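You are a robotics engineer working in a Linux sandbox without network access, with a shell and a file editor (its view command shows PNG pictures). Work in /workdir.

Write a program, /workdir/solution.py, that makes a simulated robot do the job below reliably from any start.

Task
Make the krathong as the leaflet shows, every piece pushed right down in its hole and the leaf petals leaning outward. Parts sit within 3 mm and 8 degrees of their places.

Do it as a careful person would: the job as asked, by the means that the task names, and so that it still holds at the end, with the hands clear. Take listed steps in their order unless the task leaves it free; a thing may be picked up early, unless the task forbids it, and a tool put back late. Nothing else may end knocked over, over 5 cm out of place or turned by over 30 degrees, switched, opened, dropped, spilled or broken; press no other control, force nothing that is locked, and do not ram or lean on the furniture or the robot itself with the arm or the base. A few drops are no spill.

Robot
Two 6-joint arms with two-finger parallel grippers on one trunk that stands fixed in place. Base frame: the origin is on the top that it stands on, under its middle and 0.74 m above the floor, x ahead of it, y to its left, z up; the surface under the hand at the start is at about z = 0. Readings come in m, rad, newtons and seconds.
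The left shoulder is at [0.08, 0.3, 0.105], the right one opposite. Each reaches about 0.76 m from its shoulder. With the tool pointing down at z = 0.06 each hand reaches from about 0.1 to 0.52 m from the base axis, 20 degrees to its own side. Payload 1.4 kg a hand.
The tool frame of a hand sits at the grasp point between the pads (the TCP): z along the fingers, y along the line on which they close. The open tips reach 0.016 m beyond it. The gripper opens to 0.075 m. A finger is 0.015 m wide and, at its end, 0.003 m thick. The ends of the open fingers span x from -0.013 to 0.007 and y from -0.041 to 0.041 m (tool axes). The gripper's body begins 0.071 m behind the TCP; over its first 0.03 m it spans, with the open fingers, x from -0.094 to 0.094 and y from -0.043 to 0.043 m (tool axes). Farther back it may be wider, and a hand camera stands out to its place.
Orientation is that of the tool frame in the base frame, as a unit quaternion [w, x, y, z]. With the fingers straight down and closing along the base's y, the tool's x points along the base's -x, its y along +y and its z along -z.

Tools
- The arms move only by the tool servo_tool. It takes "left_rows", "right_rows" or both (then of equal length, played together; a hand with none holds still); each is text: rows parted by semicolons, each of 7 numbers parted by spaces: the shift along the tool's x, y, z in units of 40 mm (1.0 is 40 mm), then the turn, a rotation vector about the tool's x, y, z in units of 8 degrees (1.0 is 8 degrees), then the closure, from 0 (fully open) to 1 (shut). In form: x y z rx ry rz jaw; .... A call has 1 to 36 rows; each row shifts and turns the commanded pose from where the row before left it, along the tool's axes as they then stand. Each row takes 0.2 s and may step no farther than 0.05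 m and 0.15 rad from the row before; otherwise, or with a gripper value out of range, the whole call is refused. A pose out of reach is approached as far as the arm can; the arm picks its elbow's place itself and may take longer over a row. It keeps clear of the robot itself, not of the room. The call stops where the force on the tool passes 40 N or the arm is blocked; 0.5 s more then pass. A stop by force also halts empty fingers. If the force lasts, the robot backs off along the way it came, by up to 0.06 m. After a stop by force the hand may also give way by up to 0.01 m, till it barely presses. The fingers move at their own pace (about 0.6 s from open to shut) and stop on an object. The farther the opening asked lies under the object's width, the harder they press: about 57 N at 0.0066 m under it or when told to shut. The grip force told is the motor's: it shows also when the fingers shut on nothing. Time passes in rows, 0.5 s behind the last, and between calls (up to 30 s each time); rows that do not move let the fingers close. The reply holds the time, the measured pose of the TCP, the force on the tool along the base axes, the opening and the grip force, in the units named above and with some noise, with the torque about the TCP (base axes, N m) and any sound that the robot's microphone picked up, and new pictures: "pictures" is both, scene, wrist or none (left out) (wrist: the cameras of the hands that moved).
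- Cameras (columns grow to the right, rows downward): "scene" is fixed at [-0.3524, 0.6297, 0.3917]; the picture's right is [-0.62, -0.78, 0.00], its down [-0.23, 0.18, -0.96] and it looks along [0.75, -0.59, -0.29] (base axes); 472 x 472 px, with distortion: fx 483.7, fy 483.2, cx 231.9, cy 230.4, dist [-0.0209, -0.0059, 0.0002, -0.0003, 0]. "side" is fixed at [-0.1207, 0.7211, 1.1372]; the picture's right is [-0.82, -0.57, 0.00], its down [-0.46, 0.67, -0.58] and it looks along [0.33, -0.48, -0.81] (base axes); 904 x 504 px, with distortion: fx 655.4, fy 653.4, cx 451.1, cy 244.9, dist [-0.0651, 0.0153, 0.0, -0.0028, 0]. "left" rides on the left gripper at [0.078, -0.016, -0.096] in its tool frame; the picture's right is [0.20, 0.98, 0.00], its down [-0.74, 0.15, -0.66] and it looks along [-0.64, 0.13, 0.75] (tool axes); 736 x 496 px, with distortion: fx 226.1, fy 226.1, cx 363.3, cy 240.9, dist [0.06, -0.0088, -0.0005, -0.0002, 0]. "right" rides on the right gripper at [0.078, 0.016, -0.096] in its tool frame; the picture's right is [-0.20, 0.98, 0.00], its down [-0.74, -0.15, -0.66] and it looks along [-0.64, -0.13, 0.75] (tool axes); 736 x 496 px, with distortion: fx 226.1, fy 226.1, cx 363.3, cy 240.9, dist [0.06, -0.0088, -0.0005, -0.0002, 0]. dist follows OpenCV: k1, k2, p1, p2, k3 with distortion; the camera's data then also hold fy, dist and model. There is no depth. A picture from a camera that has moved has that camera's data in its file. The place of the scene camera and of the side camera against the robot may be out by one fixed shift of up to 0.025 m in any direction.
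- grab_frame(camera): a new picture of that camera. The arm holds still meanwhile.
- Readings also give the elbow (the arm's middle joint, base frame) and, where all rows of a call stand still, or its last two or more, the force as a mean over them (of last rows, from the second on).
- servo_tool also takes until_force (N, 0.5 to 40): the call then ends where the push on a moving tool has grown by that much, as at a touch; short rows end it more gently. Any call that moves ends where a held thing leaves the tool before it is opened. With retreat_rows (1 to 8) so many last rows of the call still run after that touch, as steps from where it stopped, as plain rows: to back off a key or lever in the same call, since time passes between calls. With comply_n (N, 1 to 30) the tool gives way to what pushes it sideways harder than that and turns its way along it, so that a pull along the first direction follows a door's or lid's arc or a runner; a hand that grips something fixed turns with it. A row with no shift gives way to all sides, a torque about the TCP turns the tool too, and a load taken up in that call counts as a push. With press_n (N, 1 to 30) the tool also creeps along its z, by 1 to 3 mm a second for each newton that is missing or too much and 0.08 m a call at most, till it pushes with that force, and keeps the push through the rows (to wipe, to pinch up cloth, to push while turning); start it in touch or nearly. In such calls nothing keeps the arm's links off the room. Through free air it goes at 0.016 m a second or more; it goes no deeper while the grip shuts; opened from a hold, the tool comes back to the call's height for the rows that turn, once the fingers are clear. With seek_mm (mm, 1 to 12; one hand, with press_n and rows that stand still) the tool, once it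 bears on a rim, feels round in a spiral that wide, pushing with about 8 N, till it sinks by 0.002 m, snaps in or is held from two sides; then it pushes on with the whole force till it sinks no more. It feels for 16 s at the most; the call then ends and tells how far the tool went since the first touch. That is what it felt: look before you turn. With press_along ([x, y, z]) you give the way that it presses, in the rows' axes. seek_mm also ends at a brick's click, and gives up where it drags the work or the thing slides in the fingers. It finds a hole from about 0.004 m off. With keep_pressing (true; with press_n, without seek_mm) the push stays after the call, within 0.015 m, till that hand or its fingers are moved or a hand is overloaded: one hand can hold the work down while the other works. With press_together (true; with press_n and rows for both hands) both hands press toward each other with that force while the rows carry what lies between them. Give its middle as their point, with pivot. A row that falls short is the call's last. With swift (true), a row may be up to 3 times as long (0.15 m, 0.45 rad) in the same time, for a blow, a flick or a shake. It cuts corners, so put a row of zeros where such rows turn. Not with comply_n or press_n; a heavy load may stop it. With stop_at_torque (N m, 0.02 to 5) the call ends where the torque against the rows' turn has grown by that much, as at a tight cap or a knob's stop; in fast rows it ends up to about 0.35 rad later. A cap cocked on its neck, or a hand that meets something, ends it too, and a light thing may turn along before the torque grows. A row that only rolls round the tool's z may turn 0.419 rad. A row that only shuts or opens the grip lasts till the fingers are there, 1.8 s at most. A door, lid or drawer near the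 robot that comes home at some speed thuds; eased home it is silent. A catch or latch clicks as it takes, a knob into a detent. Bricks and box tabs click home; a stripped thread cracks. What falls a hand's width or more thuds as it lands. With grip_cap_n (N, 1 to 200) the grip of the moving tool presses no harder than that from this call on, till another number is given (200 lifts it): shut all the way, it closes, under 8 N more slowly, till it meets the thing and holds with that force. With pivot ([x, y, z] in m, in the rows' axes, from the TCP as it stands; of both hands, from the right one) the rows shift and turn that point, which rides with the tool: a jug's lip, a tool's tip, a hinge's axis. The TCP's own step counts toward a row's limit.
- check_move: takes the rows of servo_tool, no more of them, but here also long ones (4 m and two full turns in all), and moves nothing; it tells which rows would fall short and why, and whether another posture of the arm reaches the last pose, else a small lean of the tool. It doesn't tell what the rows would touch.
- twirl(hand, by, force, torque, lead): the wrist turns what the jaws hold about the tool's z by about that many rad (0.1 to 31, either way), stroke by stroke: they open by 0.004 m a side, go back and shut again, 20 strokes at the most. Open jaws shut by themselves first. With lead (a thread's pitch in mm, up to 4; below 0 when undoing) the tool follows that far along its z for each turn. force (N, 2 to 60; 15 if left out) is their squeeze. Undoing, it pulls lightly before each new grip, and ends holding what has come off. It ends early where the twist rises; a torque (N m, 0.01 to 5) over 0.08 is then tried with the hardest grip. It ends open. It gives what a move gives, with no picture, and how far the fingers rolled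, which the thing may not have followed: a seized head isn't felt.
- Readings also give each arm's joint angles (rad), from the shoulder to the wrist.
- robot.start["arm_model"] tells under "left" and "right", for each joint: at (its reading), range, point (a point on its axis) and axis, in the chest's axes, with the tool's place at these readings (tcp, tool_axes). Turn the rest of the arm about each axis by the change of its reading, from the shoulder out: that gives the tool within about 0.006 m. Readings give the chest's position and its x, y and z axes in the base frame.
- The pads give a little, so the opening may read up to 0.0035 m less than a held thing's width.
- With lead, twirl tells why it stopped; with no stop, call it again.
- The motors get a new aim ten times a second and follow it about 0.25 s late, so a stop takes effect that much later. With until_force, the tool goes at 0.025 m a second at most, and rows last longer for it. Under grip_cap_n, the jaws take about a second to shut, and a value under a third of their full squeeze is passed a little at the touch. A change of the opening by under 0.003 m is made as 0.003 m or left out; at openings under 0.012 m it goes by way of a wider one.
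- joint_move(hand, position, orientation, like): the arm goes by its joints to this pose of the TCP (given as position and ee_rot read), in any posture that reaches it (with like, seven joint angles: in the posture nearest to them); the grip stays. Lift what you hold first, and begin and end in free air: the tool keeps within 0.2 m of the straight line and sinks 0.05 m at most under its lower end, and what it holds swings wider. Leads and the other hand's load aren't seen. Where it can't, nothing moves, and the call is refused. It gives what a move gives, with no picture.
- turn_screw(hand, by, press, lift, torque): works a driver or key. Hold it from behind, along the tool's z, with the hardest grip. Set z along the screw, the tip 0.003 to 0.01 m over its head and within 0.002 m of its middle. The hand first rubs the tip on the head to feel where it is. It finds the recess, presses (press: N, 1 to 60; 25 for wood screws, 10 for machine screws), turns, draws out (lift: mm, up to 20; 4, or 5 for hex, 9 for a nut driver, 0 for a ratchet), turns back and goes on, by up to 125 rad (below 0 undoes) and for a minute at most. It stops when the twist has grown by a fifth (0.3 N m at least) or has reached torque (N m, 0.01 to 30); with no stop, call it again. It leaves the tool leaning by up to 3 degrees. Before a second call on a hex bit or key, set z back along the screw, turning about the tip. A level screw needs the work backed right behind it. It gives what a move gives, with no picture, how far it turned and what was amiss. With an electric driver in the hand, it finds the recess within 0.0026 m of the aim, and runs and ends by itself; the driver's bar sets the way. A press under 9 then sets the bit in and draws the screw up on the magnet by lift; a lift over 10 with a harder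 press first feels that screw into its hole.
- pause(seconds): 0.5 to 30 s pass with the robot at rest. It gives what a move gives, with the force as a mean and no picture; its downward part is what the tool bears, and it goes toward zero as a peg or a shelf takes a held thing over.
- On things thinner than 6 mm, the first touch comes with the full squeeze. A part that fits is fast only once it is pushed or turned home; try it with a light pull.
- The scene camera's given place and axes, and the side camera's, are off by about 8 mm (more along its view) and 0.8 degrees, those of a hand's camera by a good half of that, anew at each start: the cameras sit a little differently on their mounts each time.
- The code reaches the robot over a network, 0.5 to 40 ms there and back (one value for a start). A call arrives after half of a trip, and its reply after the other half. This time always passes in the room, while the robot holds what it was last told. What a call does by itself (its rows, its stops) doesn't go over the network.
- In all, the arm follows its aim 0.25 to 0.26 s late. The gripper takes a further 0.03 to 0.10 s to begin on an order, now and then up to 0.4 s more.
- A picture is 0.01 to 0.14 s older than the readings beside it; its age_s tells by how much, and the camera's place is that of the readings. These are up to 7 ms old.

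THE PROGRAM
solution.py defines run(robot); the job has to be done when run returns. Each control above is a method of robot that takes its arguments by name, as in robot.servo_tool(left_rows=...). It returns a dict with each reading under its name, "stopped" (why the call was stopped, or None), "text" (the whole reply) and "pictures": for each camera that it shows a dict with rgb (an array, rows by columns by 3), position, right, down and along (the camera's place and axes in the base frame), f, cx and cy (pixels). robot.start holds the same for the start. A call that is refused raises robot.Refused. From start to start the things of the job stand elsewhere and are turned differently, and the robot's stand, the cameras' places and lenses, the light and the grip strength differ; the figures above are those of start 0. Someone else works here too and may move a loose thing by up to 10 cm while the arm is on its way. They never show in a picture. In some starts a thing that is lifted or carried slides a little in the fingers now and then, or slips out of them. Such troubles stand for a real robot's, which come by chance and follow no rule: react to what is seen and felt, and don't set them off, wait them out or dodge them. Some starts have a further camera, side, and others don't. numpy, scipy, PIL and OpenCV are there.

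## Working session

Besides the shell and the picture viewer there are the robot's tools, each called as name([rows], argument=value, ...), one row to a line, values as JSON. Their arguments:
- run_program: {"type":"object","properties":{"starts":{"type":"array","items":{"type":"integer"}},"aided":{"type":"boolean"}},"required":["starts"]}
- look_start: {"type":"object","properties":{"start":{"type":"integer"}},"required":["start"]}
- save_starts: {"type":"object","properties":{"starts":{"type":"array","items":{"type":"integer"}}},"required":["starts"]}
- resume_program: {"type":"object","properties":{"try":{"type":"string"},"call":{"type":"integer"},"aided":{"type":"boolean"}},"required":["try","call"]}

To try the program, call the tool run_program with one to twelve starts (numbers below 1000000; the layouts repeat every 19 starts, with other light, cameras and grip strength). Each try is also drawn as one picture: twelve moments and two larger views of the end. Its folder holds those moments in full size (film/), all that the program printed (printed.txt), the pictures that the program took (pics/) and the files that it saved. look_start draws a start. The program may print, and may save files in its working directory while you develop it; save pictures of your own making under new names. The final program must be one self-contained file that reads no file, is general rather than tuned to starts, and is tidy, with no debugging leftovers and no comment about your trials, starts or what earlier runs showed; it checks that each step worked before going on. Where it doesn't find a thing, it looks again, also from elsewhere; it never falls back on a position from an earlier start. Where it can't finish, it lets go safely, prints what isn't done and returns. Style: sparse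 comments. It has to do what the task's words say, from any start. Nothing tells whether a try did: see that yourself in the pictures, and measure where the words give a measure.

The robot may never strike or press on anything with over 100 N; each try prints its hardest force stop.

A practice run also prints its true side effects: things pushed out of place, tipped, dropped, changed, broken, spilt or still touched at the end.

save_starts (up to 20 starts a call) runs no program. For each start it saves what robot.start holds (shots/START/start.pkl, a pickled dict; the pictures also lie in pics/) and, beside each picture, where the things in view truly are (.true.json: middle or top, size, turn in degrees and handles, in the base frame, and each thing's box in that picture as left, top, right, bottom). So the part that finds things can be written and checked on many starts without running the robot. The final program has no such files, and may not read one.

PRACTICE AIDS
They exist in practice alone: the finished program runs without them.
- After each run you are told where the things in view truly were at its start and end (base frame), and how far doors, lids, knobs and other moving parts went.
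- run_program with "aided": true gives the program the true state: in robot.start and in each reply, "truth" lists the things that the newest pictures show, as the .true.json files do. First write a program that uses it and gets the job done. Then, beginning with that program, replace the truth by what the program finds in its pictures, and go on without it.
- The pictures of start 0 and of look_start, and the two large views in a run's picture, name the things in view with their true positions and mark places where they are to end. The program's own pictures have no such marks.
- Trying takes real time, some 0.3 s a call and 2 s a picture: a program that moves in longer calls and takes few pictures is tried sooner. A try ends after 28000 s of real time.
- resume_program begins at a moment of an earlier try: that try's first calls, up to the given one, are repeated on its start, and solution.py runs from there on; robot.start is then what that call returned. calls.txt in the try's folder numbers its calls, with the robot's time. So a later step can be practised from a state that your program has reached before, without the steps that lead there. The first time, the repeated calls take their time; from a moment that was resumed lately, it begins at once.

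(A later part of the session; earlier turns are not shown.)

```bash
cd /workdir && cat prog/i_work.py
```

```text
# ---------------------------------------------------------------- taking and setting pieces

JAW_STIFFNESS, PUSH = 5.3 / MM, 36 * DEG
STEADY = 0.4 * MM, 0.08 * DEG
CREEP, JOLT = (0.1 * MM, 0.3 * DEG), ((0.6 * MM, 0.2 * MM, 0.6 * MM), (0.5 * DEG, 1.5 * DEG, 0.5 * DEG))
SLIP = (3 * MM, MM, 3 * MM), (3 * DEG, 10 * DEG, 3 * DEG)
# How a held piece may have moved: along its axis in mm, and about the line between the fingers in degrees.
SLIPS = [(0, 0), (4, 0), (-5, 0), (0, 12), (0, -12), (8, 0), (4, 20), (4, -20), (-10, 0), (0, 30), (0, -30),
         (0, 50), (0, -50), (0, 75), (0, -75)]


def off_place(kind, T):
    """How far, and by what angle, a piece is from its place, given its pose in the hole's frame."""
    return norm(T[:3, 3]), norm(rotvec(T)) if kind == 'petal' else np.arccos(min(T[2, 2], 1))


def in_place(kind, T):
    far, wide = off_place(kind, T)
    return far < (3.3 if kind == 'marigold' else 2.6) * MM and wide < 7.5 * DEG


def tip_doubt(piece):
    """By how much, and in which level direction, the place of a fitted piece's tip is least sure."""
    J = piece.T[:2, :3] @ np.hstack([np.eye(3), np.cross(np.eye(3), TIP).T])
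    variances, ways = np.linalg.eigh(J @ piece.node.cover @ J.T)
    return np.sqrt(variances[1]), np.r_[ways[:, 1], 0]


class Worker(Planner):
    """Handles one piece at a time, and checks each step in the pictures."""

    def __init__(self, robot):
        super().__init__(robot)
        self.stale, self.attempt = False, None

    def fix(self, arms, pieces, holders=()):
        """Takes pictures, and fits the hands' poses and these pieces to them."""
        views = [self.look(arm) for arm in arms]
        for view in views:
            if view.arm.held:
                view.arm.held.node.parent = view.node
        others = self.things() + [arm.held for arm in arms if arm.held]
        matches = fit(views, self.pin(holders, STEADY) + pieces, others, (6, 3, 2, 1.5))
        if holders and self.gone(matches, holders[0]):
            self.stale = True
            raise Setback('the base or a rack has been moved')
        for view in views:
            view.arm.drift = view.node.T @ inv(view.arm.tool()) @ view.arm.drift
        for piece in pieces:
            piece.quality = quality(matches, piece) - max(0.4 - tint_share(views, piece), 0) * (piece.kind != 'incense')
        return SimpleNamespace(views=views, matches=matches, others=others)

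    def holders_near(self, spot):
        ranked = sorted((holder.distance(spot[None])[0], k) for k, holder in enumerate(self.holders()))
        return [self.holders()[k] for far, k in ranked if far < 0.12]

    def withdraw(self, arm, far=HOVER):
        """Moves the hand out of a tight place by the clearest straight way."""
        T = arm.tool()
        mix = np.linspace(0, 1, 5)[:, None]
        ways = mix * EZ - (1 - mix) * T[:3, 2]
        ways = unit(np.vstack([ways, np.repeat(ways, 8, 0) + RNG.normal(0, 0.3, (40, 3))]))
        q = arm.joints(shifted(T, far * np.array([0.1, 0.25, 0.5, 1])[:, None, None] * ways).reshape(-1, 4, 4))
        other = self.other(arm)
        things = self.obstacles() + [self.as_obstacle(other, margin=0)]
        room = self.room(arm, np.nan_to_num(q).clip(Q_LOW, Q_HIGH), arm.width, things, self.load(arm), True)
        cost = np.log1p(np.exp(-room.clip(-5 * MM) / (2 * MM)).sum(1)) + 10 * (-slack(q)).clip(0) + 9 * (slack(q) < -0.14)
        cost = cost.reshape(4, -1).sum(0) + 0.5 * (np.arange(len(ways)) > 4)
        self.slide(arm, shifted(T, far * ways[np.argmin(cost)]), 5 * MM)

    def refit(self, arm, piece):
        """Looks at a loose piece from where the hand is."""
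        piece.node.loosen(((2 * MM, 2 * MM, 0.4 * MM), (1.5 * DEG, 1.5 * DEG, 4 * DEG)))
        T, known = piece.T, piece.quality
        seen = self.fix([arm], [piece], self.holders_near(T[:3, 3]))
        if piece.quality < SURE[piece.kind] - 0.17:
            piece.node.reset(T)
            whole = len(piece.shape.outline(apply(inv(T), seen.views[0].eye()))[0])
            piece.quality = known * (agreement(seen.matches, piece)[1] < 0.3 * whole)
            if not piece.quality:
                raise Setback('the %s is not where it was' % piece.kind)
        piece.quality = max(piece.quality, known)

    def hold(self, arm, kind, T):
        """Notes a piece as held about like this."""
        arm.held = Piece(kind, T, ((2 * MM, 0.7 * MM, 2 * MM), (4 * DEG, 8 * DEG, 4 * DEG)))
        arm.held.shape = piece_shape(kind, 1.0 if kind in STICKS else round(np.clip(arm.width / GRIPS[kind].width, 0.7, 1), 2))
        arm.held.node.cover = np.linalg.inv(arm.held.node.info)

    def poise(self, arm, kind, room):
        """The jaws shut in steps of 3 mm, and bite again after a faint touch. Opens them so that a step ends in a firm one."""
        starts = [width for width in GRIPS[kind].firm + MM * np.array([13, 10]) if width < room + 2 * MM]
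        for width in starts * 2 or [room]:
            self.grip(arm, width, grip_cap_n=200)
            if abs(arm.width - width) < 0.3 * MM:
                break

    def close(self, arm, piece, room):
        """Shuts the fingers on a piece; tells whether they have it."""
        kind, grip = piece.kind, GRIPS[piece.kind]
        T = aligned(kind, inv(squared(kind, inv(piece.T) @ arm.tool())))
        for attempt in range(4):
            if kind not in STICKS:
                self.poise(arm, kind, room)
            self.grip(arm, 0, grip_cap_n=grip.force)
            if arm.width < 0.55 * grip.width:
                return False
            if kind in STICKS or 0.35 < arm.squeeze - 0.35 * grip.force < 3.6 + attempt:
                break
        if kind not in STICKS:
            # An order this near to the jaws' own aim leaves them as they are.
            self.grip(arm, arm.width - arm.squeeze / JAW_STIFFNESS + 1.4 * MM)
        self.hold(arm, kind, T)
        return True

    def release(self, arm):
        """Opens the fingers; the piece is noted where they had it."""
        piece = Piece(arm.held.kind, arm.tool() @ arm.held.node.T, (2 * MM, 4 * DEG))
        piece.quality, arm.held = 0, None
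        self.loose.append(piece)
        self.grip(arm, GRIPS[piece.kind].slack, grip_cap_n=200)
        return piece

    def buried(self, piece):
        """Whether a pose puts the piece's tip into the base where there is no hole."""
        tip = apply(inv(self.base.T) @ piece.T, TIP)
        return (self.base.shape.distance(tip[None])[0] < -1.5 * MM
                and min(norm((tip - T[:3, 3])[:2]) for _, T in HOLES) > 3 * MM)

    def check_hold(self, arm, arms, holders=(), touched=False):
        """Finds how the piece sits in the fingers; it may have slid, or swung about the line between them."""
        piece = arm.held
        piece.node.loosen(JOLT if touched else CREEP)
        before = piece.node.T
        seen = self.fix(arms, [piece], holders)

        def finding(matches, doubt, fits):
            return evidence(matches, piece, doubt + 0.2 * self.buried(piece)), piece.node.T, piece.node.cover, fits

        found = [finding(seen.matches, 0, piece.quality)]
        for slide, angle in SLIPS:
            if max(found, key=lambda each: each[0])[3] > SURE[piece.kind] + 0.08 and not (touched and len(found) < 3):
                break
            piece.node.reset(swung(piece.kind, before, angle * DEG) @ pose(p=slide * MM * EZ), SLIP)
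            matches = fit(seen.views, [piece], seen.others, (8, 5, 3, 2, 1.5), [view.node for view in seen.views])
            found.append(finding(matches, 0.06 + abs(angle) / 800, quality(matches, piece)))
        _, piece.node.T, piece.node.cover, piece.quality = max(found, key=lambda each: each[0])
        pinched = in_pads(apply(piece.node.T, GRIPS[piece.kind].line)).max() > -2 * MM
        blind = piece.quality < SURE[piece.kind] - 0.17
        if arm.width < 0.55 * GRIPS[piece.kind].width or arm.squeeze < 0.6 and (blind or not pinched):
            self.release(arm)
            raise Setback('the %s has left the fingers' % piece.kind)
        return seen

    def pick(self, plan):
        arm, piece, kind, grip = plan.arm, plan.piece, plan.piece.kind, GRIPS[plan.piece.kind]
        arm.asked, self.attempt = plan.width, piece.T @ plan.G
        self.travel(arm, arm.joints(backed(self.attempt, HOVER)), make_way=True)
        self.refit(arm, piece)
        plan = self.plan_pick(piece, arm, plan.outlook, 4, plan)
        if plan.risk > HOPELESS + 1:
            raise Setback('no room for the fingers')
        arm.asked, T = plan.width, piece.T @ plan.G
        centre = apply(piece.T, grip.line.mean(0))
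        self.settle(arm, backed(T, 14 * MM), MM, PAD)
        self.refit(arm, piece)
        T = self.attempt = shifted(T, apply(piece.T, grip.line.mean(0)) - centre)
        tips = apply(T, PAD + np.outer([-0.5, 0.5], EY) * (plan.width + 3 * MM))
        low = clearance(tips - MM * EZ, self.holders()).min() < 1.5 * MM
        self.settle(arm, backed(T, 4 * MM), MM, PAD, 0.7)
        self.slide(arm, shifted(T, -MM * low * EZ), 3 * MM, 0.6)
        standing = self.in_hole(piece)
        if not self.close(arm, piece, plan.width):
            self.grip(arm, plan.width, grip_cap_n=200)
            piece.quality = 0
            raise Setback('the fingers missed the %s' % kind)
        self.loose.remove(piece)
        if standing:
            self.slide(arm, shifted(T, (DEPTH + 5 * MM) * piece.T[:3, 2]), 3 * MM)
        self.withdraw(arm, 15 * MM if standing else 30 * MM)
        self.check_hold(arm, [arm])

    def shove(self, plan):
        """Pushes a lying piece along, with the fingers astride its end."""
        arm, piece, centre = plan.arm, plan.piece, plan.piece.centre
        arm.asked, self.attempt = plan.width, plan.path[0]
        self.travel(arm, arm.joints(backed(plan.path[0], HOVER)), make_way=True)
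        self.refit(arm, piece)
        path = shifted(plan.path, (piece.centre - centre) * [1, 1, 0])
        self.settle(arm, backed(path[0], 10 * MM), MM, PAD)
        piece.quality = 0
        for k, T in enumerate(path):
            self.slide(arm, T, 4 * MM)
            piece.node.reset(shifted(plan.end, T[:3, 3] - path[-1, :3, 3]) if k else piece.T)
            self.settle(arm, T, 1.3 * MM, PAD, 0.5)
        self.slide(arm, shifted(T, 6 * MM * unit(path[0, :3, 3] - T[:3, 3])))
        self.withdraw(arm)

    def upright(self, arm, plan):
        """Swings the piece in the light grip, by short pushes of the other hand's finger tips."""
        helper, kind, goal = self.other(arm), arm.held.kind, lean(arm.held.node.T) - plan.swing

        def next_push():
            rest = lean(arm.held.node.T) - goal
            swing = rest / (abs(rest) // PUSH + 1)
            return swing, arm.tool() @ pushing(kind, arm.held.node.T, swing, plan.R, np.linspace(0, 1, 4))

        self.travel(arm, plan.q, make_way=True)
        self.grip(helper, GRIPS[kind].fork)
        self.travel(helper, helper.joints(next_push()[1][0]))
        self.check_hold(arm, self.arms)
        self.settle(helper, next_push()[1][1], MM, NOSE)
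        self.check_hold(arm, self.arms)
        for _ in range(4):
            swing, stops = next_push()
            self.slide(helper, stops[2:-2], 2.5 * MM, 0.4)
            self.hold(arm, kind, swung(kind, arm.held.node.T, swing))
            self.slide(helper, stops[-2], 4 * MM)
            self.check_hold(arm, self.arms, touched=True)
            if (lean(arm.held.node.T) - goal) * np.sign(plan.swing) < 7 * DEG:
                break
        self.slide(helper, stops[-1])
        self.check_hold(arm, self.arms)

    def lay_down(self, arm, outlook):
        T = self.plan_rest(arm, outlook)
        if T is None:
            raise Setback('no place to lay the %s down' % arm.held.kind)
        self.travel(arm, arm.joints(backed(T, HOVER)), make_way=True)
        self.settle(arm, shifted(T, 4 * MM * EZ), 1.5 * MM)
        self.slide(arm, T, 2 * MM)
        self.grip(arm, GRIPS[self.release(arm).kind].wide)
        self.withdraw(arm)

    def watch(self, arm, T, hole, unsure):
        """Takes the other hand's camera to where it sees the hole and the piece over it, across the unsure direction."""
        helper, piece = self.other(arm), arm.held
        stands = arm.joints(np.array([T, shifted(T, 30 * MM * EZ), backed(T, HOVER)])).clip(Q_LOW, Q_HIGH)
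        points = apply(hole, np.vstack([MOUTHS[piece.kind][::2], along(3 * MM * EZ, 35 * MM * EZ, 4 * MM)]))
        helper.asked = OPEN
        q = self.viewpoints(helper, hole[:3, 3] + 0.02 * EZ, (0.13, 0.26), (12, 65), 900,
                            [self.as_obstacle(arm, each, GRIPS[piece.kind].wide) for each in stands])
        if not len(q):
            return None
        eyes = (helper.tool(q) @ helper.mount())[:, :3, 3]
        seen = self.in_sight(helper, q, points, 40)
        hiding = [*arm.blockers(), *self.seated.values()]
        hiding += [Thing(piece.shape.solids[-1], arm.tool() @ piece.node.T)] * (piece.kind in FLOWERS)
        for eye, row in zip(eyes, seen):
            for thing in hiding:
                row &= ~thing.crossed(eye, points, MM)
        rays = hole[:3, 3] - eyes
        worth = (seen.mean(1) + 0.05) * (0.15 + np.abs(np.cross(unit(rays), unsure)[:, 2])) / norm(rays)
        if piece.kind == 'petal':
            worth *= 0.2 + np.minimum(np.abs(unit(rays) @ hole[:3, 1]) / 0.45, 1)
        for k in np.argsort(-worth)[:4]:
            path = self.route(helper, q[k], self.obstacles(), 60)
            if path is not None:
                return self.run_through(helper, path)
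        return None

    def locate(self, arm, T, hole):
        """Looks from new sides till the place of the held piece's tip is sure."""
        for _ in range(3):
            self.watch(arm, T, hole, tip_doubt(arm.held)[1])
            self.check_hold(arm, self.arms, [self.base])
            if tip_doubt(arm.held)[0] < 0.25 * MM and arm.held.quality > 0.5:
                break

    def seat(self, piece, k):
        self.loose.remove(piece)
        piece.node, piece.quality, self.seated[k] = Node(HOLES[k][1], parent=self.base.node), 1.0, piece
        self.base.shape = base_shape(tuple(sorted(self.seated)))

    def suspects(self, views, holes, unseen):
        """Those of the holes whose pieces the pictures show out of place; a hidden piece counts if `unseen`."""
        found = []
        for k in holes:
            piece = self.seated[k]
            piece.node.reset(HOLES[k][1], ((0.6 * MM, 0.6 * MM, 3 * MM), 4 * DEG))
            matches = fit(views, [piece], self.things(), (5, 3, 2, 1.5), [self.base.node] + [view.node for view in views])
            fine = quality(matches, piece) > SURE[piece.kind] - 0.17 and in_place(piece.kind, inv(HOLES[k][1]) @ piece.node.T)
            if not fine and (unseen or agreement(matches, piece)[1] > 30):
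                found.append(k)
        return found

    def inspect(self, holes):
        """Looks at seated pieces from new sides; one that is twice not seen in its place counts as loose again."""
        for first in (True, False):
            if holes:
                points, views = np.vstack([apply(self.hole(k), np.outer([0.01, 0.03], EZ)) for k in holes]), []
                others = [piece for k, piece in self.seated.items() if k not in holes]
                for arm in self.arms:
                    views += self.survey(arm, points, 2 + (len(holes) > 5), (0.17, 0.25), views, others)
                if self.gone(self.align(views), self.base):
                    self.stale = True
                    raise Setback('the base has been moved')
                holes = self.suspects(views, holes, first)
        for k in holes:
            piece = self.seated.pop(k)
            piece.node, piece.quality = Node(piece.T), 0
            self.loose.append(piece)
        self.base.shape = base_shape(tuple(sorted(self.seated)))

    def set_in(self, arm, k, spin):
        """Feels the held piece's tip into a hole, takes it right down and lets go."""
        piece, kind, aside = arm.held, arm.held.kind, np.zeros(3)

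        def goal(height):
            return shifted(self.hole(k) @ spin @ inv(piece.node.T), height * EZ)

        def tip():
            return apply(piece.T, TIP) - self.hole(k)[:3, 3]

        def lowest():
            for height in MM * np.array([-2, 0, 3, 6]):
                if np.isfinite(self.rate(arm, goal(height), GRIPS[kind].slack, self.obstacles(), DEPTH * EZ, HOPELESS + 2)):
                    return height
            raise Setback('the %s has turned in the fingers' % kind)

        self.attempt = goal(0)
        self.travel(arm, arm.joints(goal(DEPTH + 12 * MM)), make_way=True)
        self.check_hold(arm, [arm], [self.base])
        for attempt in range(9):
            if attempt % 3 == 0:
                self.locate(arm, goal(0), self.hole(k))
            for _ in range(3):
                lowest()
                self.settle(arm, goal(DEPTH + 5 * MM), 0.8 * MM, apply(piece.node.T, TIP))
                read = apply(arm.tool() @ piece.node.T, TIP)
                self.check_hold(arm, self.arms, [self.base])
                if norm(apply(piece.T, TIP) - read) < 1.5 * MM:
                    break
            self.settle(arm, shifted(goal(DEPTH + 1.8 * MM), aside), 0.45 * MM, apply(piece.node.T, TIP), 0.6)
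            self.slide(arm, shifted(goal(DEPTH - 5 * MM), aside), 0.5 * MM, 0.5)
            self.check_hold(arm, self.arms, [self.base], True)
            if tip()[2] < -2.5 * MM and norm(tip()[:2]) < 2.5 * MM:
                break
            aside = ((-0.35 * tip()).clip(-MM, MM) + RNG.normal(0, 0.12 * MM * min(attempt + 1, 4), 3)) * [1, 1, 0]
            self.slide(arm, shifted(arm.tool(), 10 * MM * EZ), 3 * MM)
            self.check_hold(arm, self.arms, [self.base], True)
        else:
            raise Setback('the %s did not go in' % kind)
        for _ in range(2):
            low = lowest()
            self.slide(arm, goal(low), 0.9 * MM, 0.4)
            self.check_hold(arm, self.arms, [self.base], True)
            if tip()[2] + DEPTH < max(low, 0) + 3 * MM:
                break
        self.seat(self.release(arm), k)
        self.withdraw(arm)
        self.inspect(self.suspects(self.fix(self.arms, [], [self.base]).views, [k], True))

    def carry_on(self, arm):
        """Sets the held piece, uprighting it first where that helps; else lays it down for a better grasp."""
        outlook = self.outlook(arm.held.kind)
        for attempt in range(4):
            plan = self.plan_setting(arm, outlook, arm.held.node.T[None])[0]
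            swing = attempt < 3 and plan.cost > outlook.demand.min() + 2.5 and self.plan_upright(arm, outlook, plan.cost)
            if not swing:
                break
            self.upright(arm, swing)
        if np.isfinite(plan.cost):
            self.set_in(arm, plan.hole, plan.spin)
        else:
            self.lay_down(arm, outlook)
```

```bash
cd /workdir && cat prog/h_plan.py
```

```text
# ---------------------------------------------------------------- ways to hold a piece

class Grip:
    """How a kind of piece is handled, in mm and newtons.

    It is taken by its sides on a line from start to end (y and z), and held well at the opening `firm`.
    It is swung by a push on the lever point, with fingers as far apart as `fork`.
    """

    def __init__(self, start, end, lever, width, play, force, firm=0, fork=0):
        self.line = along(MM * np.array([0, *start]), MM * np.array([0, *end]), 1.5 * MM)
        self.lever, self.fork = MM * np.array([0, *lever]), fork * MM
        self.width, self.force, self.firm = width * MM, force, firm * MM
        self.wide, self.slack = (width + play) * MM, max(width + 4, 14) * MM


GRIPS = {'petal': Grip((0.2, 2), (2.8, 26), (8.3, 41), 46.5, 8, 2, 42, 16),
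         'marigold': Grip((0, 10), (0, 22), (0, -10), 36, 16, 1, 34),
         'amaranth': Grip((0, 9), (0, 20), (0, -10), 25, 16, 1, 22),
         'candle': Grip((0, 44), (0, 56), (0, 10), 12.8, 12, 15), 'incense': Grip((0, 54), (0, 68), (0, 25), 3.6, 16, 20)}
PAD, NOSE = np.array([-0.5 * MM, 0, FINGER[0, 0]]), MM * np.array([1, 0, 12.5])
HOVER, DEPTH, TIP = 40 * MM, 16.4 * MM, -16.4 * MM * EZ
# Where two fingers stand astride an end of a lying piece to shove it: y and z of the place, and their opening.
FORKS = {'petal': MM * np.array([[0, -5, 28], [10, 48, 26]]), 'marigold': MM * np.array([[0, 0, 18]]),
         'amaranth': MM * np.array([[0, -1, 14]])}
# What it costs to upright a piece in the fingers, and to lay it down and take it again.
UPRIGHTING, DETOUR, HOPELESS = 1.5, 6.0, 7.0
# The farther a part of the hand is from its tips, the more room it wants.
MARGINS = np.minimum(0.06 * norm(hand_balls('left', 0)[:, :3] - PAD), 5 * MM)


def beyond(excess):
    """A cost that rises steeply past a limit."""
    return 3 * np.maximum(excess, 0) / MM


def crowding(room, weight=1.0):
    near = np.exp(-(room - MARGINS).clip(-5 * MM) / (2.5 * MM)).sum(-1)
    return weight * np.log1p(0.1 * near) + beyond(-(room - 0.3 * MARGINS).min(-1) - 0.7 * MM)


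def strain(q, least=0.03):
    """The cost of joints near their limits, and of a stretched arm, which holds its aim badly."""
    stretch = np.exp((Q_LOW[2] - np.nan_to_num(q[..., 2]).clip(Q_LOW[2])) / 0.3)
    return 0.5 * np.exp(-(slack(q) - least).clip(0) / 0.08) + 60 * (least - slack(q)).clip(0) + 1.2 * stretch


def ball_gaps(balls, T, thing):
    P = apply(T, balls[..., :3])
    return thing.distance(P.reshape(-1, 3)).reshape(P.shape[:-1]) - balls[..., 3]


def in_pads(P):
    """How far points in the tool's frame lie inside the pads' outline."""
    x, z = P[..., 0], P[..., 2]
    back = np.interp(-z, -FINGER[:, 0], FINGER[:, 1])
    return np.min([FINGER[0, 0] - z, FINGER_FRONT - x, 0.8 * (x - back), z + 0.03], 0)


def frailty(kind, T):
    """The cost of a shallow hold on a piece at these poses in the tool's frame."""
    grip = GRIPS[kind]
    hold = np.min([np.sort(in_pads(apply(T, grip.line + s * grip.width / 2 * EX)))[:, -3:].mean(1) for s in (-1, 1)], 0)
    return 1.2 * np.exp(-hold.clip(0) / (2.5 * MM)) + beyond(MM - hold)


def grasp_cost(kind, G, width):
    """What speaks against tool poses G in the piece's frame, closing along its x from this opening."""
    grip, shape, back = GRIPS[kind], piece_shape(kind), inv(G)
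    free = ball_gaps(hand_balls('left', width), G, shape).min(1)
    wider = shape.rows[np.abs(shape.rows[:, 0, 0]) > grip.width / 2 + MM, 0]
    foul = in_pads(apply(back, wider)).max(1, initial=-1.0)
    shy = 3 * MM if kind in FLOWERS else 1.5 * MM
    middle, askew = apply(back, grip.line.mean(0)), 1 - G[:, 0, 1] ** 2
    # A flower that is to be swung comes part way out of the fingers.
    short = (kind in FLOWERS) * (1 - G[:, 2, 2] ** 2) * (middle[:, 2] - 3 * MM).clip(0) / (12 * MM)
    return (frailty(kind, back) + 2 * np.exp(-free.clip(0) / shy) + beyond(MM - free)
            + 2 * np.exp(foul.clip(None, 0) / (1.5 * MM)) + beyond(foul + MM) + 9 * askew
            + (middle[:, 1] / (6 * MM)) ** 2 + short)


@functools.lru_cache(None)
def grasps(kind):
    """Square grasps from all sides, each at the best place on the part, and their costs."""
    grip = GRIPS[kind]
    depth, face, lean = map(np.ravel, np.meshgrid(MM * np.array([2.5, 5, 9, 12]), (1, -1), DEG * np.arange(-180, 180, 7.5)))
    R = turn(EX, lean) @ frame(-EZ, face[:, None] * EY)
    G = pose(R, grip.line[:, None] - (R @ (PAD - depth[:, None] * EZ)[..., None])[..., 0])
    cost = np.array([grasp_cost(kind, each, grip.wide) for each in G])
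    cost += (norm(grip.line - grip.line.mean(0))[:, None] / 0.025) ** 2
    G, cost = G[cost.argmin(0), np.arange(len(R))], cost.min(0)
    return G[cost < 3], cost[cost < 3]


def spins(kind):
    """Turns about a piece's axis that leave it the same."""
    return pose(turn(EZ, DEG * np.arange(0, 1 if kind == 'petal' else 180, 15)))


# How the pieces lie on a bare table: either face up.
RESTS = {kind: turn(EX, DEG * np.array(tilts)) for kind, tilts in (
    ('petal', (107, -78)), ('marigold', (57, -57)), ('amaranth', (69, -69)), ('candle', (90, -90)), ('incense', (90, -90)))}


def from_above(R, G):
    """Which grasps can be made on a piece that lies like this."""
    return G[:, :3, 2] @ R[2] < -0.66


def squared(kind, G):
    """Tool poses in the frame of a round piece, with that frame turned so that they close along its x."""
    return G if kind == 'petal' else pose(turn(EZ, -heading(G[..., :3, 1]))) @ G


def aligned(kind, T):
    """A piece's pose in the tool's frame once the fingers have shut: in their middle and, but for a flower, square."""
    middle, x = GRIPS[kind].line.mean(0), T[:3, 0] * np.sign(T[1, 0])
    R = T[:3, :3] if kind in FLOWERS else turn(unit(np.cross(x, EY)), np.arccos(min(x[1], 1))) @ T[:3, :3]
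    return pose(R, apply(T, middle) * [1, 0, 1] - R @ middle)


def lean(T):
    """The angle, about the line between the fingers, by which a held piece's axis points past the wrist."""
    return np.arctan2(T[..., 0, 2], -T[..., 2, 2])


def swung(kind, T, angle):
    """A held piece's pose once it has swung about the pinch, till its lean is less by this angle."""
    line = apply(T, GRIPS[kind].line)
    depth = in_pads(line)
    pivot = pose(p=line[depth > min(depth.max() - MM, 0)].mean(0))
    return pivot @ pose(turn(EY, angle)) @ inv(pivot) @ T


def pushing(kind, T, swing, R, parts):
    """Poses of the other hand, in the holding one's frame, as its tips come near, swing the piece and draw back.

    That hand follows half of the swing; it is turned like R where the piece has no lean.
    """
    spots, ahead = (apply(swung(kind, T, swing * each), GRIPS[kind].lever) for each in (parts, parts + 0.01))
    R = turn(EY, (swing * parts - lean(T)) / 2) @ R[..., None, :, :]
    ways = unit(ahead - spots)
    arc = pose(R, spots - 6 * MM * ways - R @ NOSE)
    near, off = shifted(arc[..., :1, :, :], -10 * MM * ways[0]), shifted(arc[..., -1:, :, :], -4 * MM * ways[-1])
    return np.concatenate([backed(near, 30 * MM), near, arc, off, backed(off, HOVER)], -3)


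@functools.lru_cache(None)
def piece_balls(kind):
    balls = []
    for solid in piece_shape(kind).solids:
        P = lattice(solid.points.min(0), solid.points.max(0), MM)
        inside = -solid.distance(P)
        while (inside > 0).any():
            k = inside.argmax()
            balls.append([*P[k], inside[k] + MM])
            inside[norm(P - P[k]) < inside[k] + 6 * MM] = 0
    return np.array(balls)


def load_of(kind, T):
    balls = piece_balls(kind)
    return np.c_[apply(T, balls[:, :3]), balls[:, 3]]


class Planner(Scout):
    """Chooses grasps, holes, and places to lay a piece down for a better grasp."""

    def __init__(self, robot):
        super().__init__(robot)
        self.failed = []

    def load(self, arm):
        return load_of(arm.held.kind, arm.held.node.T) if arm.held else None

    def free_holes(self, kind):
        return [k for k, (name, _) in enumerate(HOLES) if name == kind and k not in self.seated]

    def hole(self, k):
        return self.base.T @ HOLES[k][1]

    def in_hole(self, piece):
        tip = apply(piece.T, -14 * MM * EZ)[None]
        return piece.T[2, 2] > 0.9 and any(holder.distance(tip)[0] < -2 * MM for holder in self.holders())

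    def rate(self, arm, T, width, things, rise=None, limit=HOPELESS):
        """What it costs to stand at these tool poses, to come and go along the fingers, and to rise so far."""
        shape, T = T.shape[:-2], T.reshape(-1, 4, 4)
        stands = [(T, 0.03, 1), (backed(T, 0.012), -0.02, 0.3), (backed(T, HOVER), -0.14, 0.3)]
        stands += [] if rise is None else [(shifted(T, rise), 0.01, 0.3)]
        cost, postures, width = np.zeros(len(T)), [], np.broadcast_to(width, shape).ravel()
        for poses, least, weight in stands:
            postures.append(arm.joints(poses))
            cost += strain(postures[-1], least) * (0.4 + 0.6 * weight)
        for q, (_, _, weight) in zip(postures, stands):
            k = cost < limit
            if k.any():
                cost[k] += crowding(self.room(arm, q[k].clip(Q_LOW, Q_HIGH), width[k], things, each=True), weight)
        for old in self.failed:
            far, wide = gap(T, old)
            cost += 1.5 * np.exp(-far / 0.03 - wide / 0.4)
        return np.where(cost < limit, cost, np.inf).reshape(shape)

    def rate_setting(self, arm, kind, G, k, limit=3.5):
        """The cost of setting a piece in a hole, for each of these grasps and each turn about its axis."""
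        balls = load_of(kind, self.hole(k))
        cost = self.rate(arm, self.hole(k) @ spins(kind) @ G[:, None], GRIPS[kind].slack,
                         self.obstacles(self.seated.get(k)), (DEPTH + 12 * MM) * EZ, limit)
        covered = gaps(balls[:, :3], balls[:, 3], self.loose).min() < -MM
        blind = unit(apply(G, arm.mount()[:3, 3]) - TIP)[:, 2] > 0.75
        return cost + (2 * (1 + G[:, 2, 2]) + 0.4 * blind + DETOUR * covered)[:, None]

    def outlook(self, kind):
        """For each arm and square grasp, the cost of setting; and how much each free hole is needed for other pieces."""
        (G, cost), holes = grasps(kind), self.free_holes(kind)
        leans, faces = lean(inv(G)), G[:, 0, 1] > 0
        swings = np.abs(leans[:, None] - leans)
        uprighting = np.where((faces[:, None] == faces) & (np.abs(leans[:, None]) < 150 * DEG),
                              UPRIGHTING + (swings / (95 * DEG)) ** 4, np.inf)
        tables = {}
        for arm in self.arms:
            direct = np.transpose([self.rate_setting(arm, kind, G, k).min(1) + 0.5 * cost for k in holes])
            tables[arm] = np.minimum(direct, (uprighting[..., None] + direct).min(1))
        demand = np.zeros(len(holes))
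        for piece in self.loose:
            if piece.kind == kind == 'petal':
                usable = from_above(piece.T[:3, :3], G)
                reaches = np.any([tables[arm][usable & (slack(arm.joints(piece.T @ G)) > 0.05)].min(0, initial=9) < DETOUR
                                  for arm in self.arms], 0)
                demand += reaches / max(reaches.sum(), 1)
        return SimpleNamespace(holes=holes, demand=2 * demand,
                               costs={arm: (table + 2 * demand).min(1) for arm, table in tables.items()})

    def onward(self, kind, arm, outlook):
        """What is still to pay once the arm has a piece, for each square grasp."""
        awkward = np.min([grasps(kind)[0][:, :3, 2] @ R[2] for R in RESTS[kind]], 0) + 0.75
        return np.minimum(outlook.costs[arm], outlook.demand.min() + DETOUR + 6 * awkward.clip(0))

    def plan_pick(self, piece, arm, outlook, rounds, near=None, but=None):
        """The best way for this arm to take the piece: square grasps first, then small changes to them."""
        kind, others = piece.kind, self.obstacles(but or piece)
        grip, square, onward = GRIPS[kind], grasps(kind)[0], self.onward(kind, arm, outlook)
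        rise = (DEPTH + 3 * MM) * piece.T[:3, 2] if self.in_hole(piece) else None
        weights = np.array([1, 1, 1, 20])

        def judge(T, width):
            cost = self.rate(arm, T, width, others, rise, 90)
            k = np.flatnonzero(np.isfinite(cost))
            G = squared(kind, inv(piece.T) @ T[k])
            cost[k] += grasp_cost(kind, G, width[k]) if len(k) else 0
            total = cost.copy()
            total[k] += onward[cdist((G * weights).reshape(-1, 16), (square * weights).reshape(-1, 16)).argmin(1)]
            return cost, total

        if near:
            T, width = (piece.T @ near.G)[None], np.array([near.width])
        else:
            skews = turn(EZ, DEG * np.array([0, -18, 18] * (kind == 'petal') or [0]))
            turns = spins(kind) @ pose(p=grip.line.mean(0)) @ pose(skews) @ pose(p=-grip.line.mean(0))
            T = (piece.T @ turns[:, None] @ square).reshape(-1, 4, 4)
            T = T[T[:, 2, 2] < -0.3]
            width = np.full(len(T), grip.wide)
        cost, total = judge(T, width)
        for scale in np.geomspace(0.6 if near else 1.5, 0.25, rounds):
            best = np.argsort(total)[:24]
            k = np.repeat(best[np.isfinite(total[best])], 16)
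            if not len(k):
                break
            moves = scale * RNG.normal(size=(len(k), 6)) * np.repeat([1.5 * MM, 7 * DEG], 3) * (RNG.random((len(k), 6)) < 0.6)
            moves[::16] = 0
            T = T[k] @ pose(p=PAD) @ twist(moves) @ pose(p=-PAD)
            width = (width[k] + moves[:, 1] * RNG.normal(0, 2, len(k))).clip(grip.slack, grip.wide + 8 * MM)
            cost, total = judge(T, width)
            keep = total.reshape(-1, 16).argmin(1) + np.arange(0, len(k), 16)
            T, width, cost, total = T[keep], width[keep], cost[keep], total[keep]
        k = total.argmin()
        lifted = load_of(kind, shifted(piece.T, 8 * MM * EZ))
        covered = gaps(lifted[:, :3], lifted[:, 3], [other for other in self.loose if other is not piece]).min() < -MM
        ease = 0.7 * (kind == 'petal' and rise is not None)
        return SimpleNamespace(piece=piece, arm=arm, G=inv(piece.T) @ T[k], width=width[k], outlook=outlook, risk=cost[k],
                               onward=np.nan_to_num(total[k]) - cost[k], cost=total[k] + ease + 3 * covered + 3 * (not piece.sure))

    def choose(self, pieces, outlook):
        """The cheapest way to take one of these pieces; None if there is no safe one."""
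        rough = [self.plan_pick(piece, arm, outlook, 0) for piece in pieces for arm in self.arms]
        best = None
        for plan in sorted((plan for plan in rough if np.isfinite(plan.cost)), key=lambda plan: plan.cost):
            if best and (plan.cost - 0.9 * plan.risk > best.cost or best.risk < 2.2):
                continue
            plan = self.plan_pick(plan.piece, plan.arm, outlook, 4 if plan.risk < 2 else 12)
            if plan.risk < HOPELESS and (not best or plan.cost < best.cost):
                best = plan
        return best

    def plan_shove(self, piece, outlook):
        """A straight shove that takes a lying piece to where the fingers have room; None if there is no such."""
        kind, things, count = piece.kind, self.obstacles(piece), 6000
        if kind not in FORKS or abs(piece.T[2, 2]) > 0.7:
            return None
        forks = FORKS[kind][RNG.integers(len(FORKS[kind]), size=count)]
        bend, length = RNG.normal(0, 15 * DEG, count), RNG.uniform(0.02, 0.2, count)
        ways = polar(heading(piece.T[:, 2]) + np.pi * (forks[:, 1] > 0.03) + bend)
        across = np.cross(EZ, ways)
        contact = apply(piece.T, np.c_[np.zeros(count), forks[:, :2]])
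        starts = contact + RNG.uniform(-3 * MM, 3 * MM, (count, 1)) * across
        parts = np.linspace(0, 1, 7)
        spots = starts[:, None] + np.outer(length, parts)[..., None] * ways[:, None]
        places = (pose(turn(EZ, bend), spots.swapaxes(0, 1)) @ pose(p=-contact) @ piece.T).swapaxes(0, 1)
        # The piece must not run into anything, and ends within reach with room beside it.
        rims, beside = (np.vstack([GRIPS[kind].line[::5] + s * (GRIPS[kind].width / 2 + more) * EX for s in (-1, 1)])
                        for more in (0, 8 * MM))
        rims = np.vstack([rims, TIP, piece.shape.solids[-1].centre])
        sunk = (clearance(apply(piece.T, rims), things).clip(None, 0) - clearance(apply(places[:, 1:], rims), things)).max((1, 2))
        free = clearance(apply(places[:, -1], beside) + 8 * MM * EZ, things).min(1)
        far = np.min([norm(apply(places[:, -1], piece.shape.hull.centre) - foot(hand)) for hand in SIDE], 0)
        cost = (beyond(sunk - 2 * MM) / 3 + 3 * np.exp(-free.clip(0) / (4 * MM)) + 8 * length + (bend / (25 * DEG)) ** 2
                + 60 * (np.abs(far - 0.3) - 0.16).clip(0))
        k = np.repeat(np.argsort(cost)[:150], 30)
        pitch, roll, sink = RNG.normal(0, 30 * DEG, len(k)), RNG.normal(0, 9 * DEG, len(k)), RNG.uniform(0, 7 * MM, len(k))
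        R = turn(across[k], pitch) @ turn(ways[k], roll) @ frame(-EZ, RNG.choice([-1, 1], (len(k), 1)) * ways[k])
        tips = np.concatenate([spots[k, :1] - 8 * MM * ways[k, None], spots[k, 2::2]], 1) - sink[:, None, None] * EZ
        paths = pose(R[:, None], tips - (R @ PAD)[:, None])
        cost = cost[k] + 2 * np.exp(-sink / (2 * MM)) + (roll / (15 * DEG)) ** 2 + (pitch / (60 * DEG)) ** 2
        options = []
        for arm in self.arms:
            total = cost + strain(arm.joints(paths)).max(1)
            n = np.argsort(total)[:min(500, (total < 12).sum())]
            if len(n):
                total = cost[n] + self.rate(arm, paths[n], forks[k[n], 2:], things, limit=12).max(1)
                total += beyond(MM - ball_gaps(hand_balls(arm.hand, forks[k[n], 2]), paths[n, 0], piece).min(1))
                options += [SimpleNamespace(piece=piece, arm=arm, path=paths[m], width=forks[k[m], 2], end=places[k[m], -1], cost=each)
                            for m, each in zip(n, total) if each < 12]
        options = sorted(options, key=lambda plan: plan.cost)[:8]
        for plan in options:
            moved = Piece(kind, plan.end)
            plan.cost += min(self.plan_pick(moved, arm, outlook, 0, but=piece).risk for arm in self.arms)
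        return min((plan for plan in options if plan.cost < 20), key=lambda plan: plan.cost, default=None)

    def plan_setting(self, arm, outlook, T):
        """For each of these poses of the held piece in the fingers, the cost of the best hole, that hole, and the turn."""
        kind = arm.held.kind
        cost = np.stack([self.rate_setting(arm, kind, inv(T), k, 5.5) + demand
                         for k, demand in zip(outlook.holes, outlook.demand)], 1)
        best = [np.unravel_index(each.argmin(), each.shape) for each in cost]
        return [SimpleNamespace(cost=each[n, m], hole=outlook.holes[n], spin=spins(kind)[m]) for each, (n, m) in zip(cost, best)]

    def rate_pushes(self, arm, swing):
        """Ways to turn the other hand for a push on the held piece, and their costs."""
        kind, T, parts = arm.held.kind, arm.held.node.T, np.linspace(0, 1, 3)
        way = np.diff(apply(swung(kind, T, swing * parts[::2]), GRIPS[kind].lever), axis=0)
        fork, askew = GRIPS[kind].fork, RNG.normal(0, 0.7, (600, 3))
        R = frame(unit(way) + askew, RNG.normal(size=(600, 3)))
        if fork:
            # Two tips side by side keep a blade from twisting.
            fingers = unit(way) + askew * [1, 0, 1]
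            R = frame(fingers, np.cross(EY, fingers) * RNG.choice([-1, 1], (600, 1)) + RNG.normal(0, 0.07, (600, 3)))[:80]
        cost = (1 - R[:, :, 2] @ unit(way[0])) + 0.6 * (not fork) * (1 - np.abs(R[:, 1, 0]))
        R = turn(EY, (lean(T) - swing / 2) / 2) @ R
        path, pusher = pushing(kind, T, swing, R, parts), hand_balls(self.other(arm).hand, fork)
        holder = hand_balls(arm.hand, arm.width)
        shank = pusher[norm((pusher[:, :3] - NOSE)[:, ::2]) > 9 * MM]
        for n, part in zip((4, 2, 3, 1, 0, 6), (1, 0, 0.5, 0, 0, 1)):
            k = np.flatnonzero(cost < 5)
            hands = ball_gaps(pusher, path[k, n], Balls(holder[:, :3], holder[:, 3])).min(1)
            free = ball_gaps(shank, path[k, n], Thing(arm.held.shape, swung(kind, T, swing * part))).min(1)
            cost[k] += 6 * np.exp(-hands.clip(0) / (3 * MM)) + beyond(3 * MM - hands) + beyond(MM - free)
        k = np.argsort(cost)[:min(40, (cost < 4).sum())]
        return R[k], path[k][:, [0, 2, 4, 6]], cost[k]

    def plan_meeting(self, arm, swing):
        """Where the hands meet, low over the table, so that the other one can swing the held piece."""
        helper, things, fork, count = self.other(arm), self.obstacles(), GRIPS[arm.held.kind].fork, 8000
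        R, paths, costs = self.rate_pushes(arm, swing)
        if not len(R):
            return None
        spots = RNG.uniform((0.15, -0.35, 0.08), (0.5, 0.35, 0.3), (count, 3))
        pitch, yaw, roll = RNG.uniform([-0.6, -1.3, -2], [2, 1.3, 2], (count, 3)).T
        T = pose(turn(EZ, heading(spots - foot(arm.hand))) @ turn(EY, pitch) @ turn(EZ, yaw) @ turn(EX, roll) @ TOOL_AT_REST, spots)
        q = arm.joints(T)
        over_base = np.exp(-(norm((spots - self.base.T[:3, 3])[:, :2]) / 0.15) ** 6)
        by_foot = np.exp(-(np.min([norm((spots - foot(hand))[:, :2]) for hand in SIDE], 0) / 0.15) ** 6)
        cost = strain(q, 0.1) + 8 * spots[:, 2] + 2 * (over_base + by_foot)
        k = np.argsort(cost)[:1500]
        k = k[self.room(arm, np.nan_to_num(q[k]), arm.width, things, self.load(arm)) > 2 * ROOM][:600]
        others = helper.joints(T[k, None, None] @ paths)
        cost = cost[k, None] + costs + strain(others, 0.08).max(-1)
        n, m = np.arange(len(k)), (cost + RNG.random(cost.shape)).argmin(1)
        q, others, cost = q[k], others[n, m].clip(Q_LOW, Q_HIGH), cost[n, m]
        for n in np.argsort(cost)[:(cost < 10).sum()]:
            (a, ra), (b, rb) = arm.balls(q[n][None], arm.width), helper.balls(others[n], fork)
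            apart = np.min([cdist(a[0], each) for each in b], 0) - ra[:, None] - rb
            if min(apart[:LINKS].min(), apart[:, :LINKS].min()) > 25 * MM and self.room(helper, others[n], fork, things).min() > 2 * ROOM:
                return SimpleNamespace(q=q[n], R=R[m[n]], swing=swing, cost=cost[n])
        return None

    def plan_upright(self, arm, outlook, limit):
        """How to swing the held piece in the fingers, so that setting it costs less than the limit; None if there is no way."""
        kind, T = arm.held.kind, arm.held.node.T
        swings = lean(T) - DEG * np.arange(-48, 49, 8)
        ends = swung(kind, T, swings)
        setting = np.array([plan.cost for plan in self.plan_setting(arm, outlook, ends)]) + 2 * frailty(kind, ends)
        cost = 0.6 * setting + 0.4 * ndimage.maximum_filter1d(setting, 3).clip(None, setting + 4) + 0.4 * np.abs(swings)
        for k in np.argsort(cost)[:5]:
            for most in (100 * DEG, 50 * DEG) if setting[k] + UPRIGHTING < limit and abs(swings[k]) > 6 * DEG else ():
                plan = self.plan_meeting(arm, swings[k].clip(-most, most))
                if plan:
                    return plan
        return None

    def plan_rest(self, arm, outlook):
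        """A tool pose at which to lay the held piece on a free part of the table, where it is best taken again."""
        kind, count, things = arm.held.kind, 12000, self.obstacles()
        shape, G = piece_shape(kind), grasps(kind)[0]
        spots = RNG.uniform((0.13, -0.5, 0.01), (0.52, 0.5, 0.01), (count, 3))
        free = np.min([thing.distance(spots) for thing in things], 0) - shape.hull.radius
        spots, free = spots[free > 0], free[free > 0]
        rests = turn(EZ, RNG.uniform(-np.pi, np.pi, len(spots))) @ RESTS[kind][RNG.integers(2, size=len(spots))]
        errors = RNG.normal(0, 1, (len(spots), 3)) * RNG.random((len(spots), 1)) * DEG * np.array([22, 0, 14])

        def lying(R):
            heights = -(R[:, 2] @ shape.points.T).min(1, keepdims=True)
            return pose(R, (spots - R @ shape.hull.centre) * [1, 1, 0] + heights * EZ)

        T = shifted(lying(rests @ rot(errors)), MM * EZ) @ inv(arm.held.node.T)
        cost = (norm(errors) / (18 * DEG)) ** 2 + 3 * np.exp(-free / 0.02) + strain(arm.joints(T)) + 9 * (T[:, 2, 2] > -0.55)
        places, best = lying(rests), (np.inf, None)
        for k in np.argsort(cost + RNG.random(len(cost)))[:80]:
            total = cost[k] + self.rate(arm, T[k], GRIPS[kind].wide, things)
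            if total < best[0]:
                usable = from_above(rests[k], G)
                again = [self.rate(each, places[k] @ G[usable], GRIPS[kind].wide, things)
                         + np.minimum(outlook.costs[each][usable], DETOUR) for each in self.arms]
                best = min(best, (total + min(np.min(again), 2 * DETOUR), T[k]), key=lambda option: option[0])
        return best[1]
```

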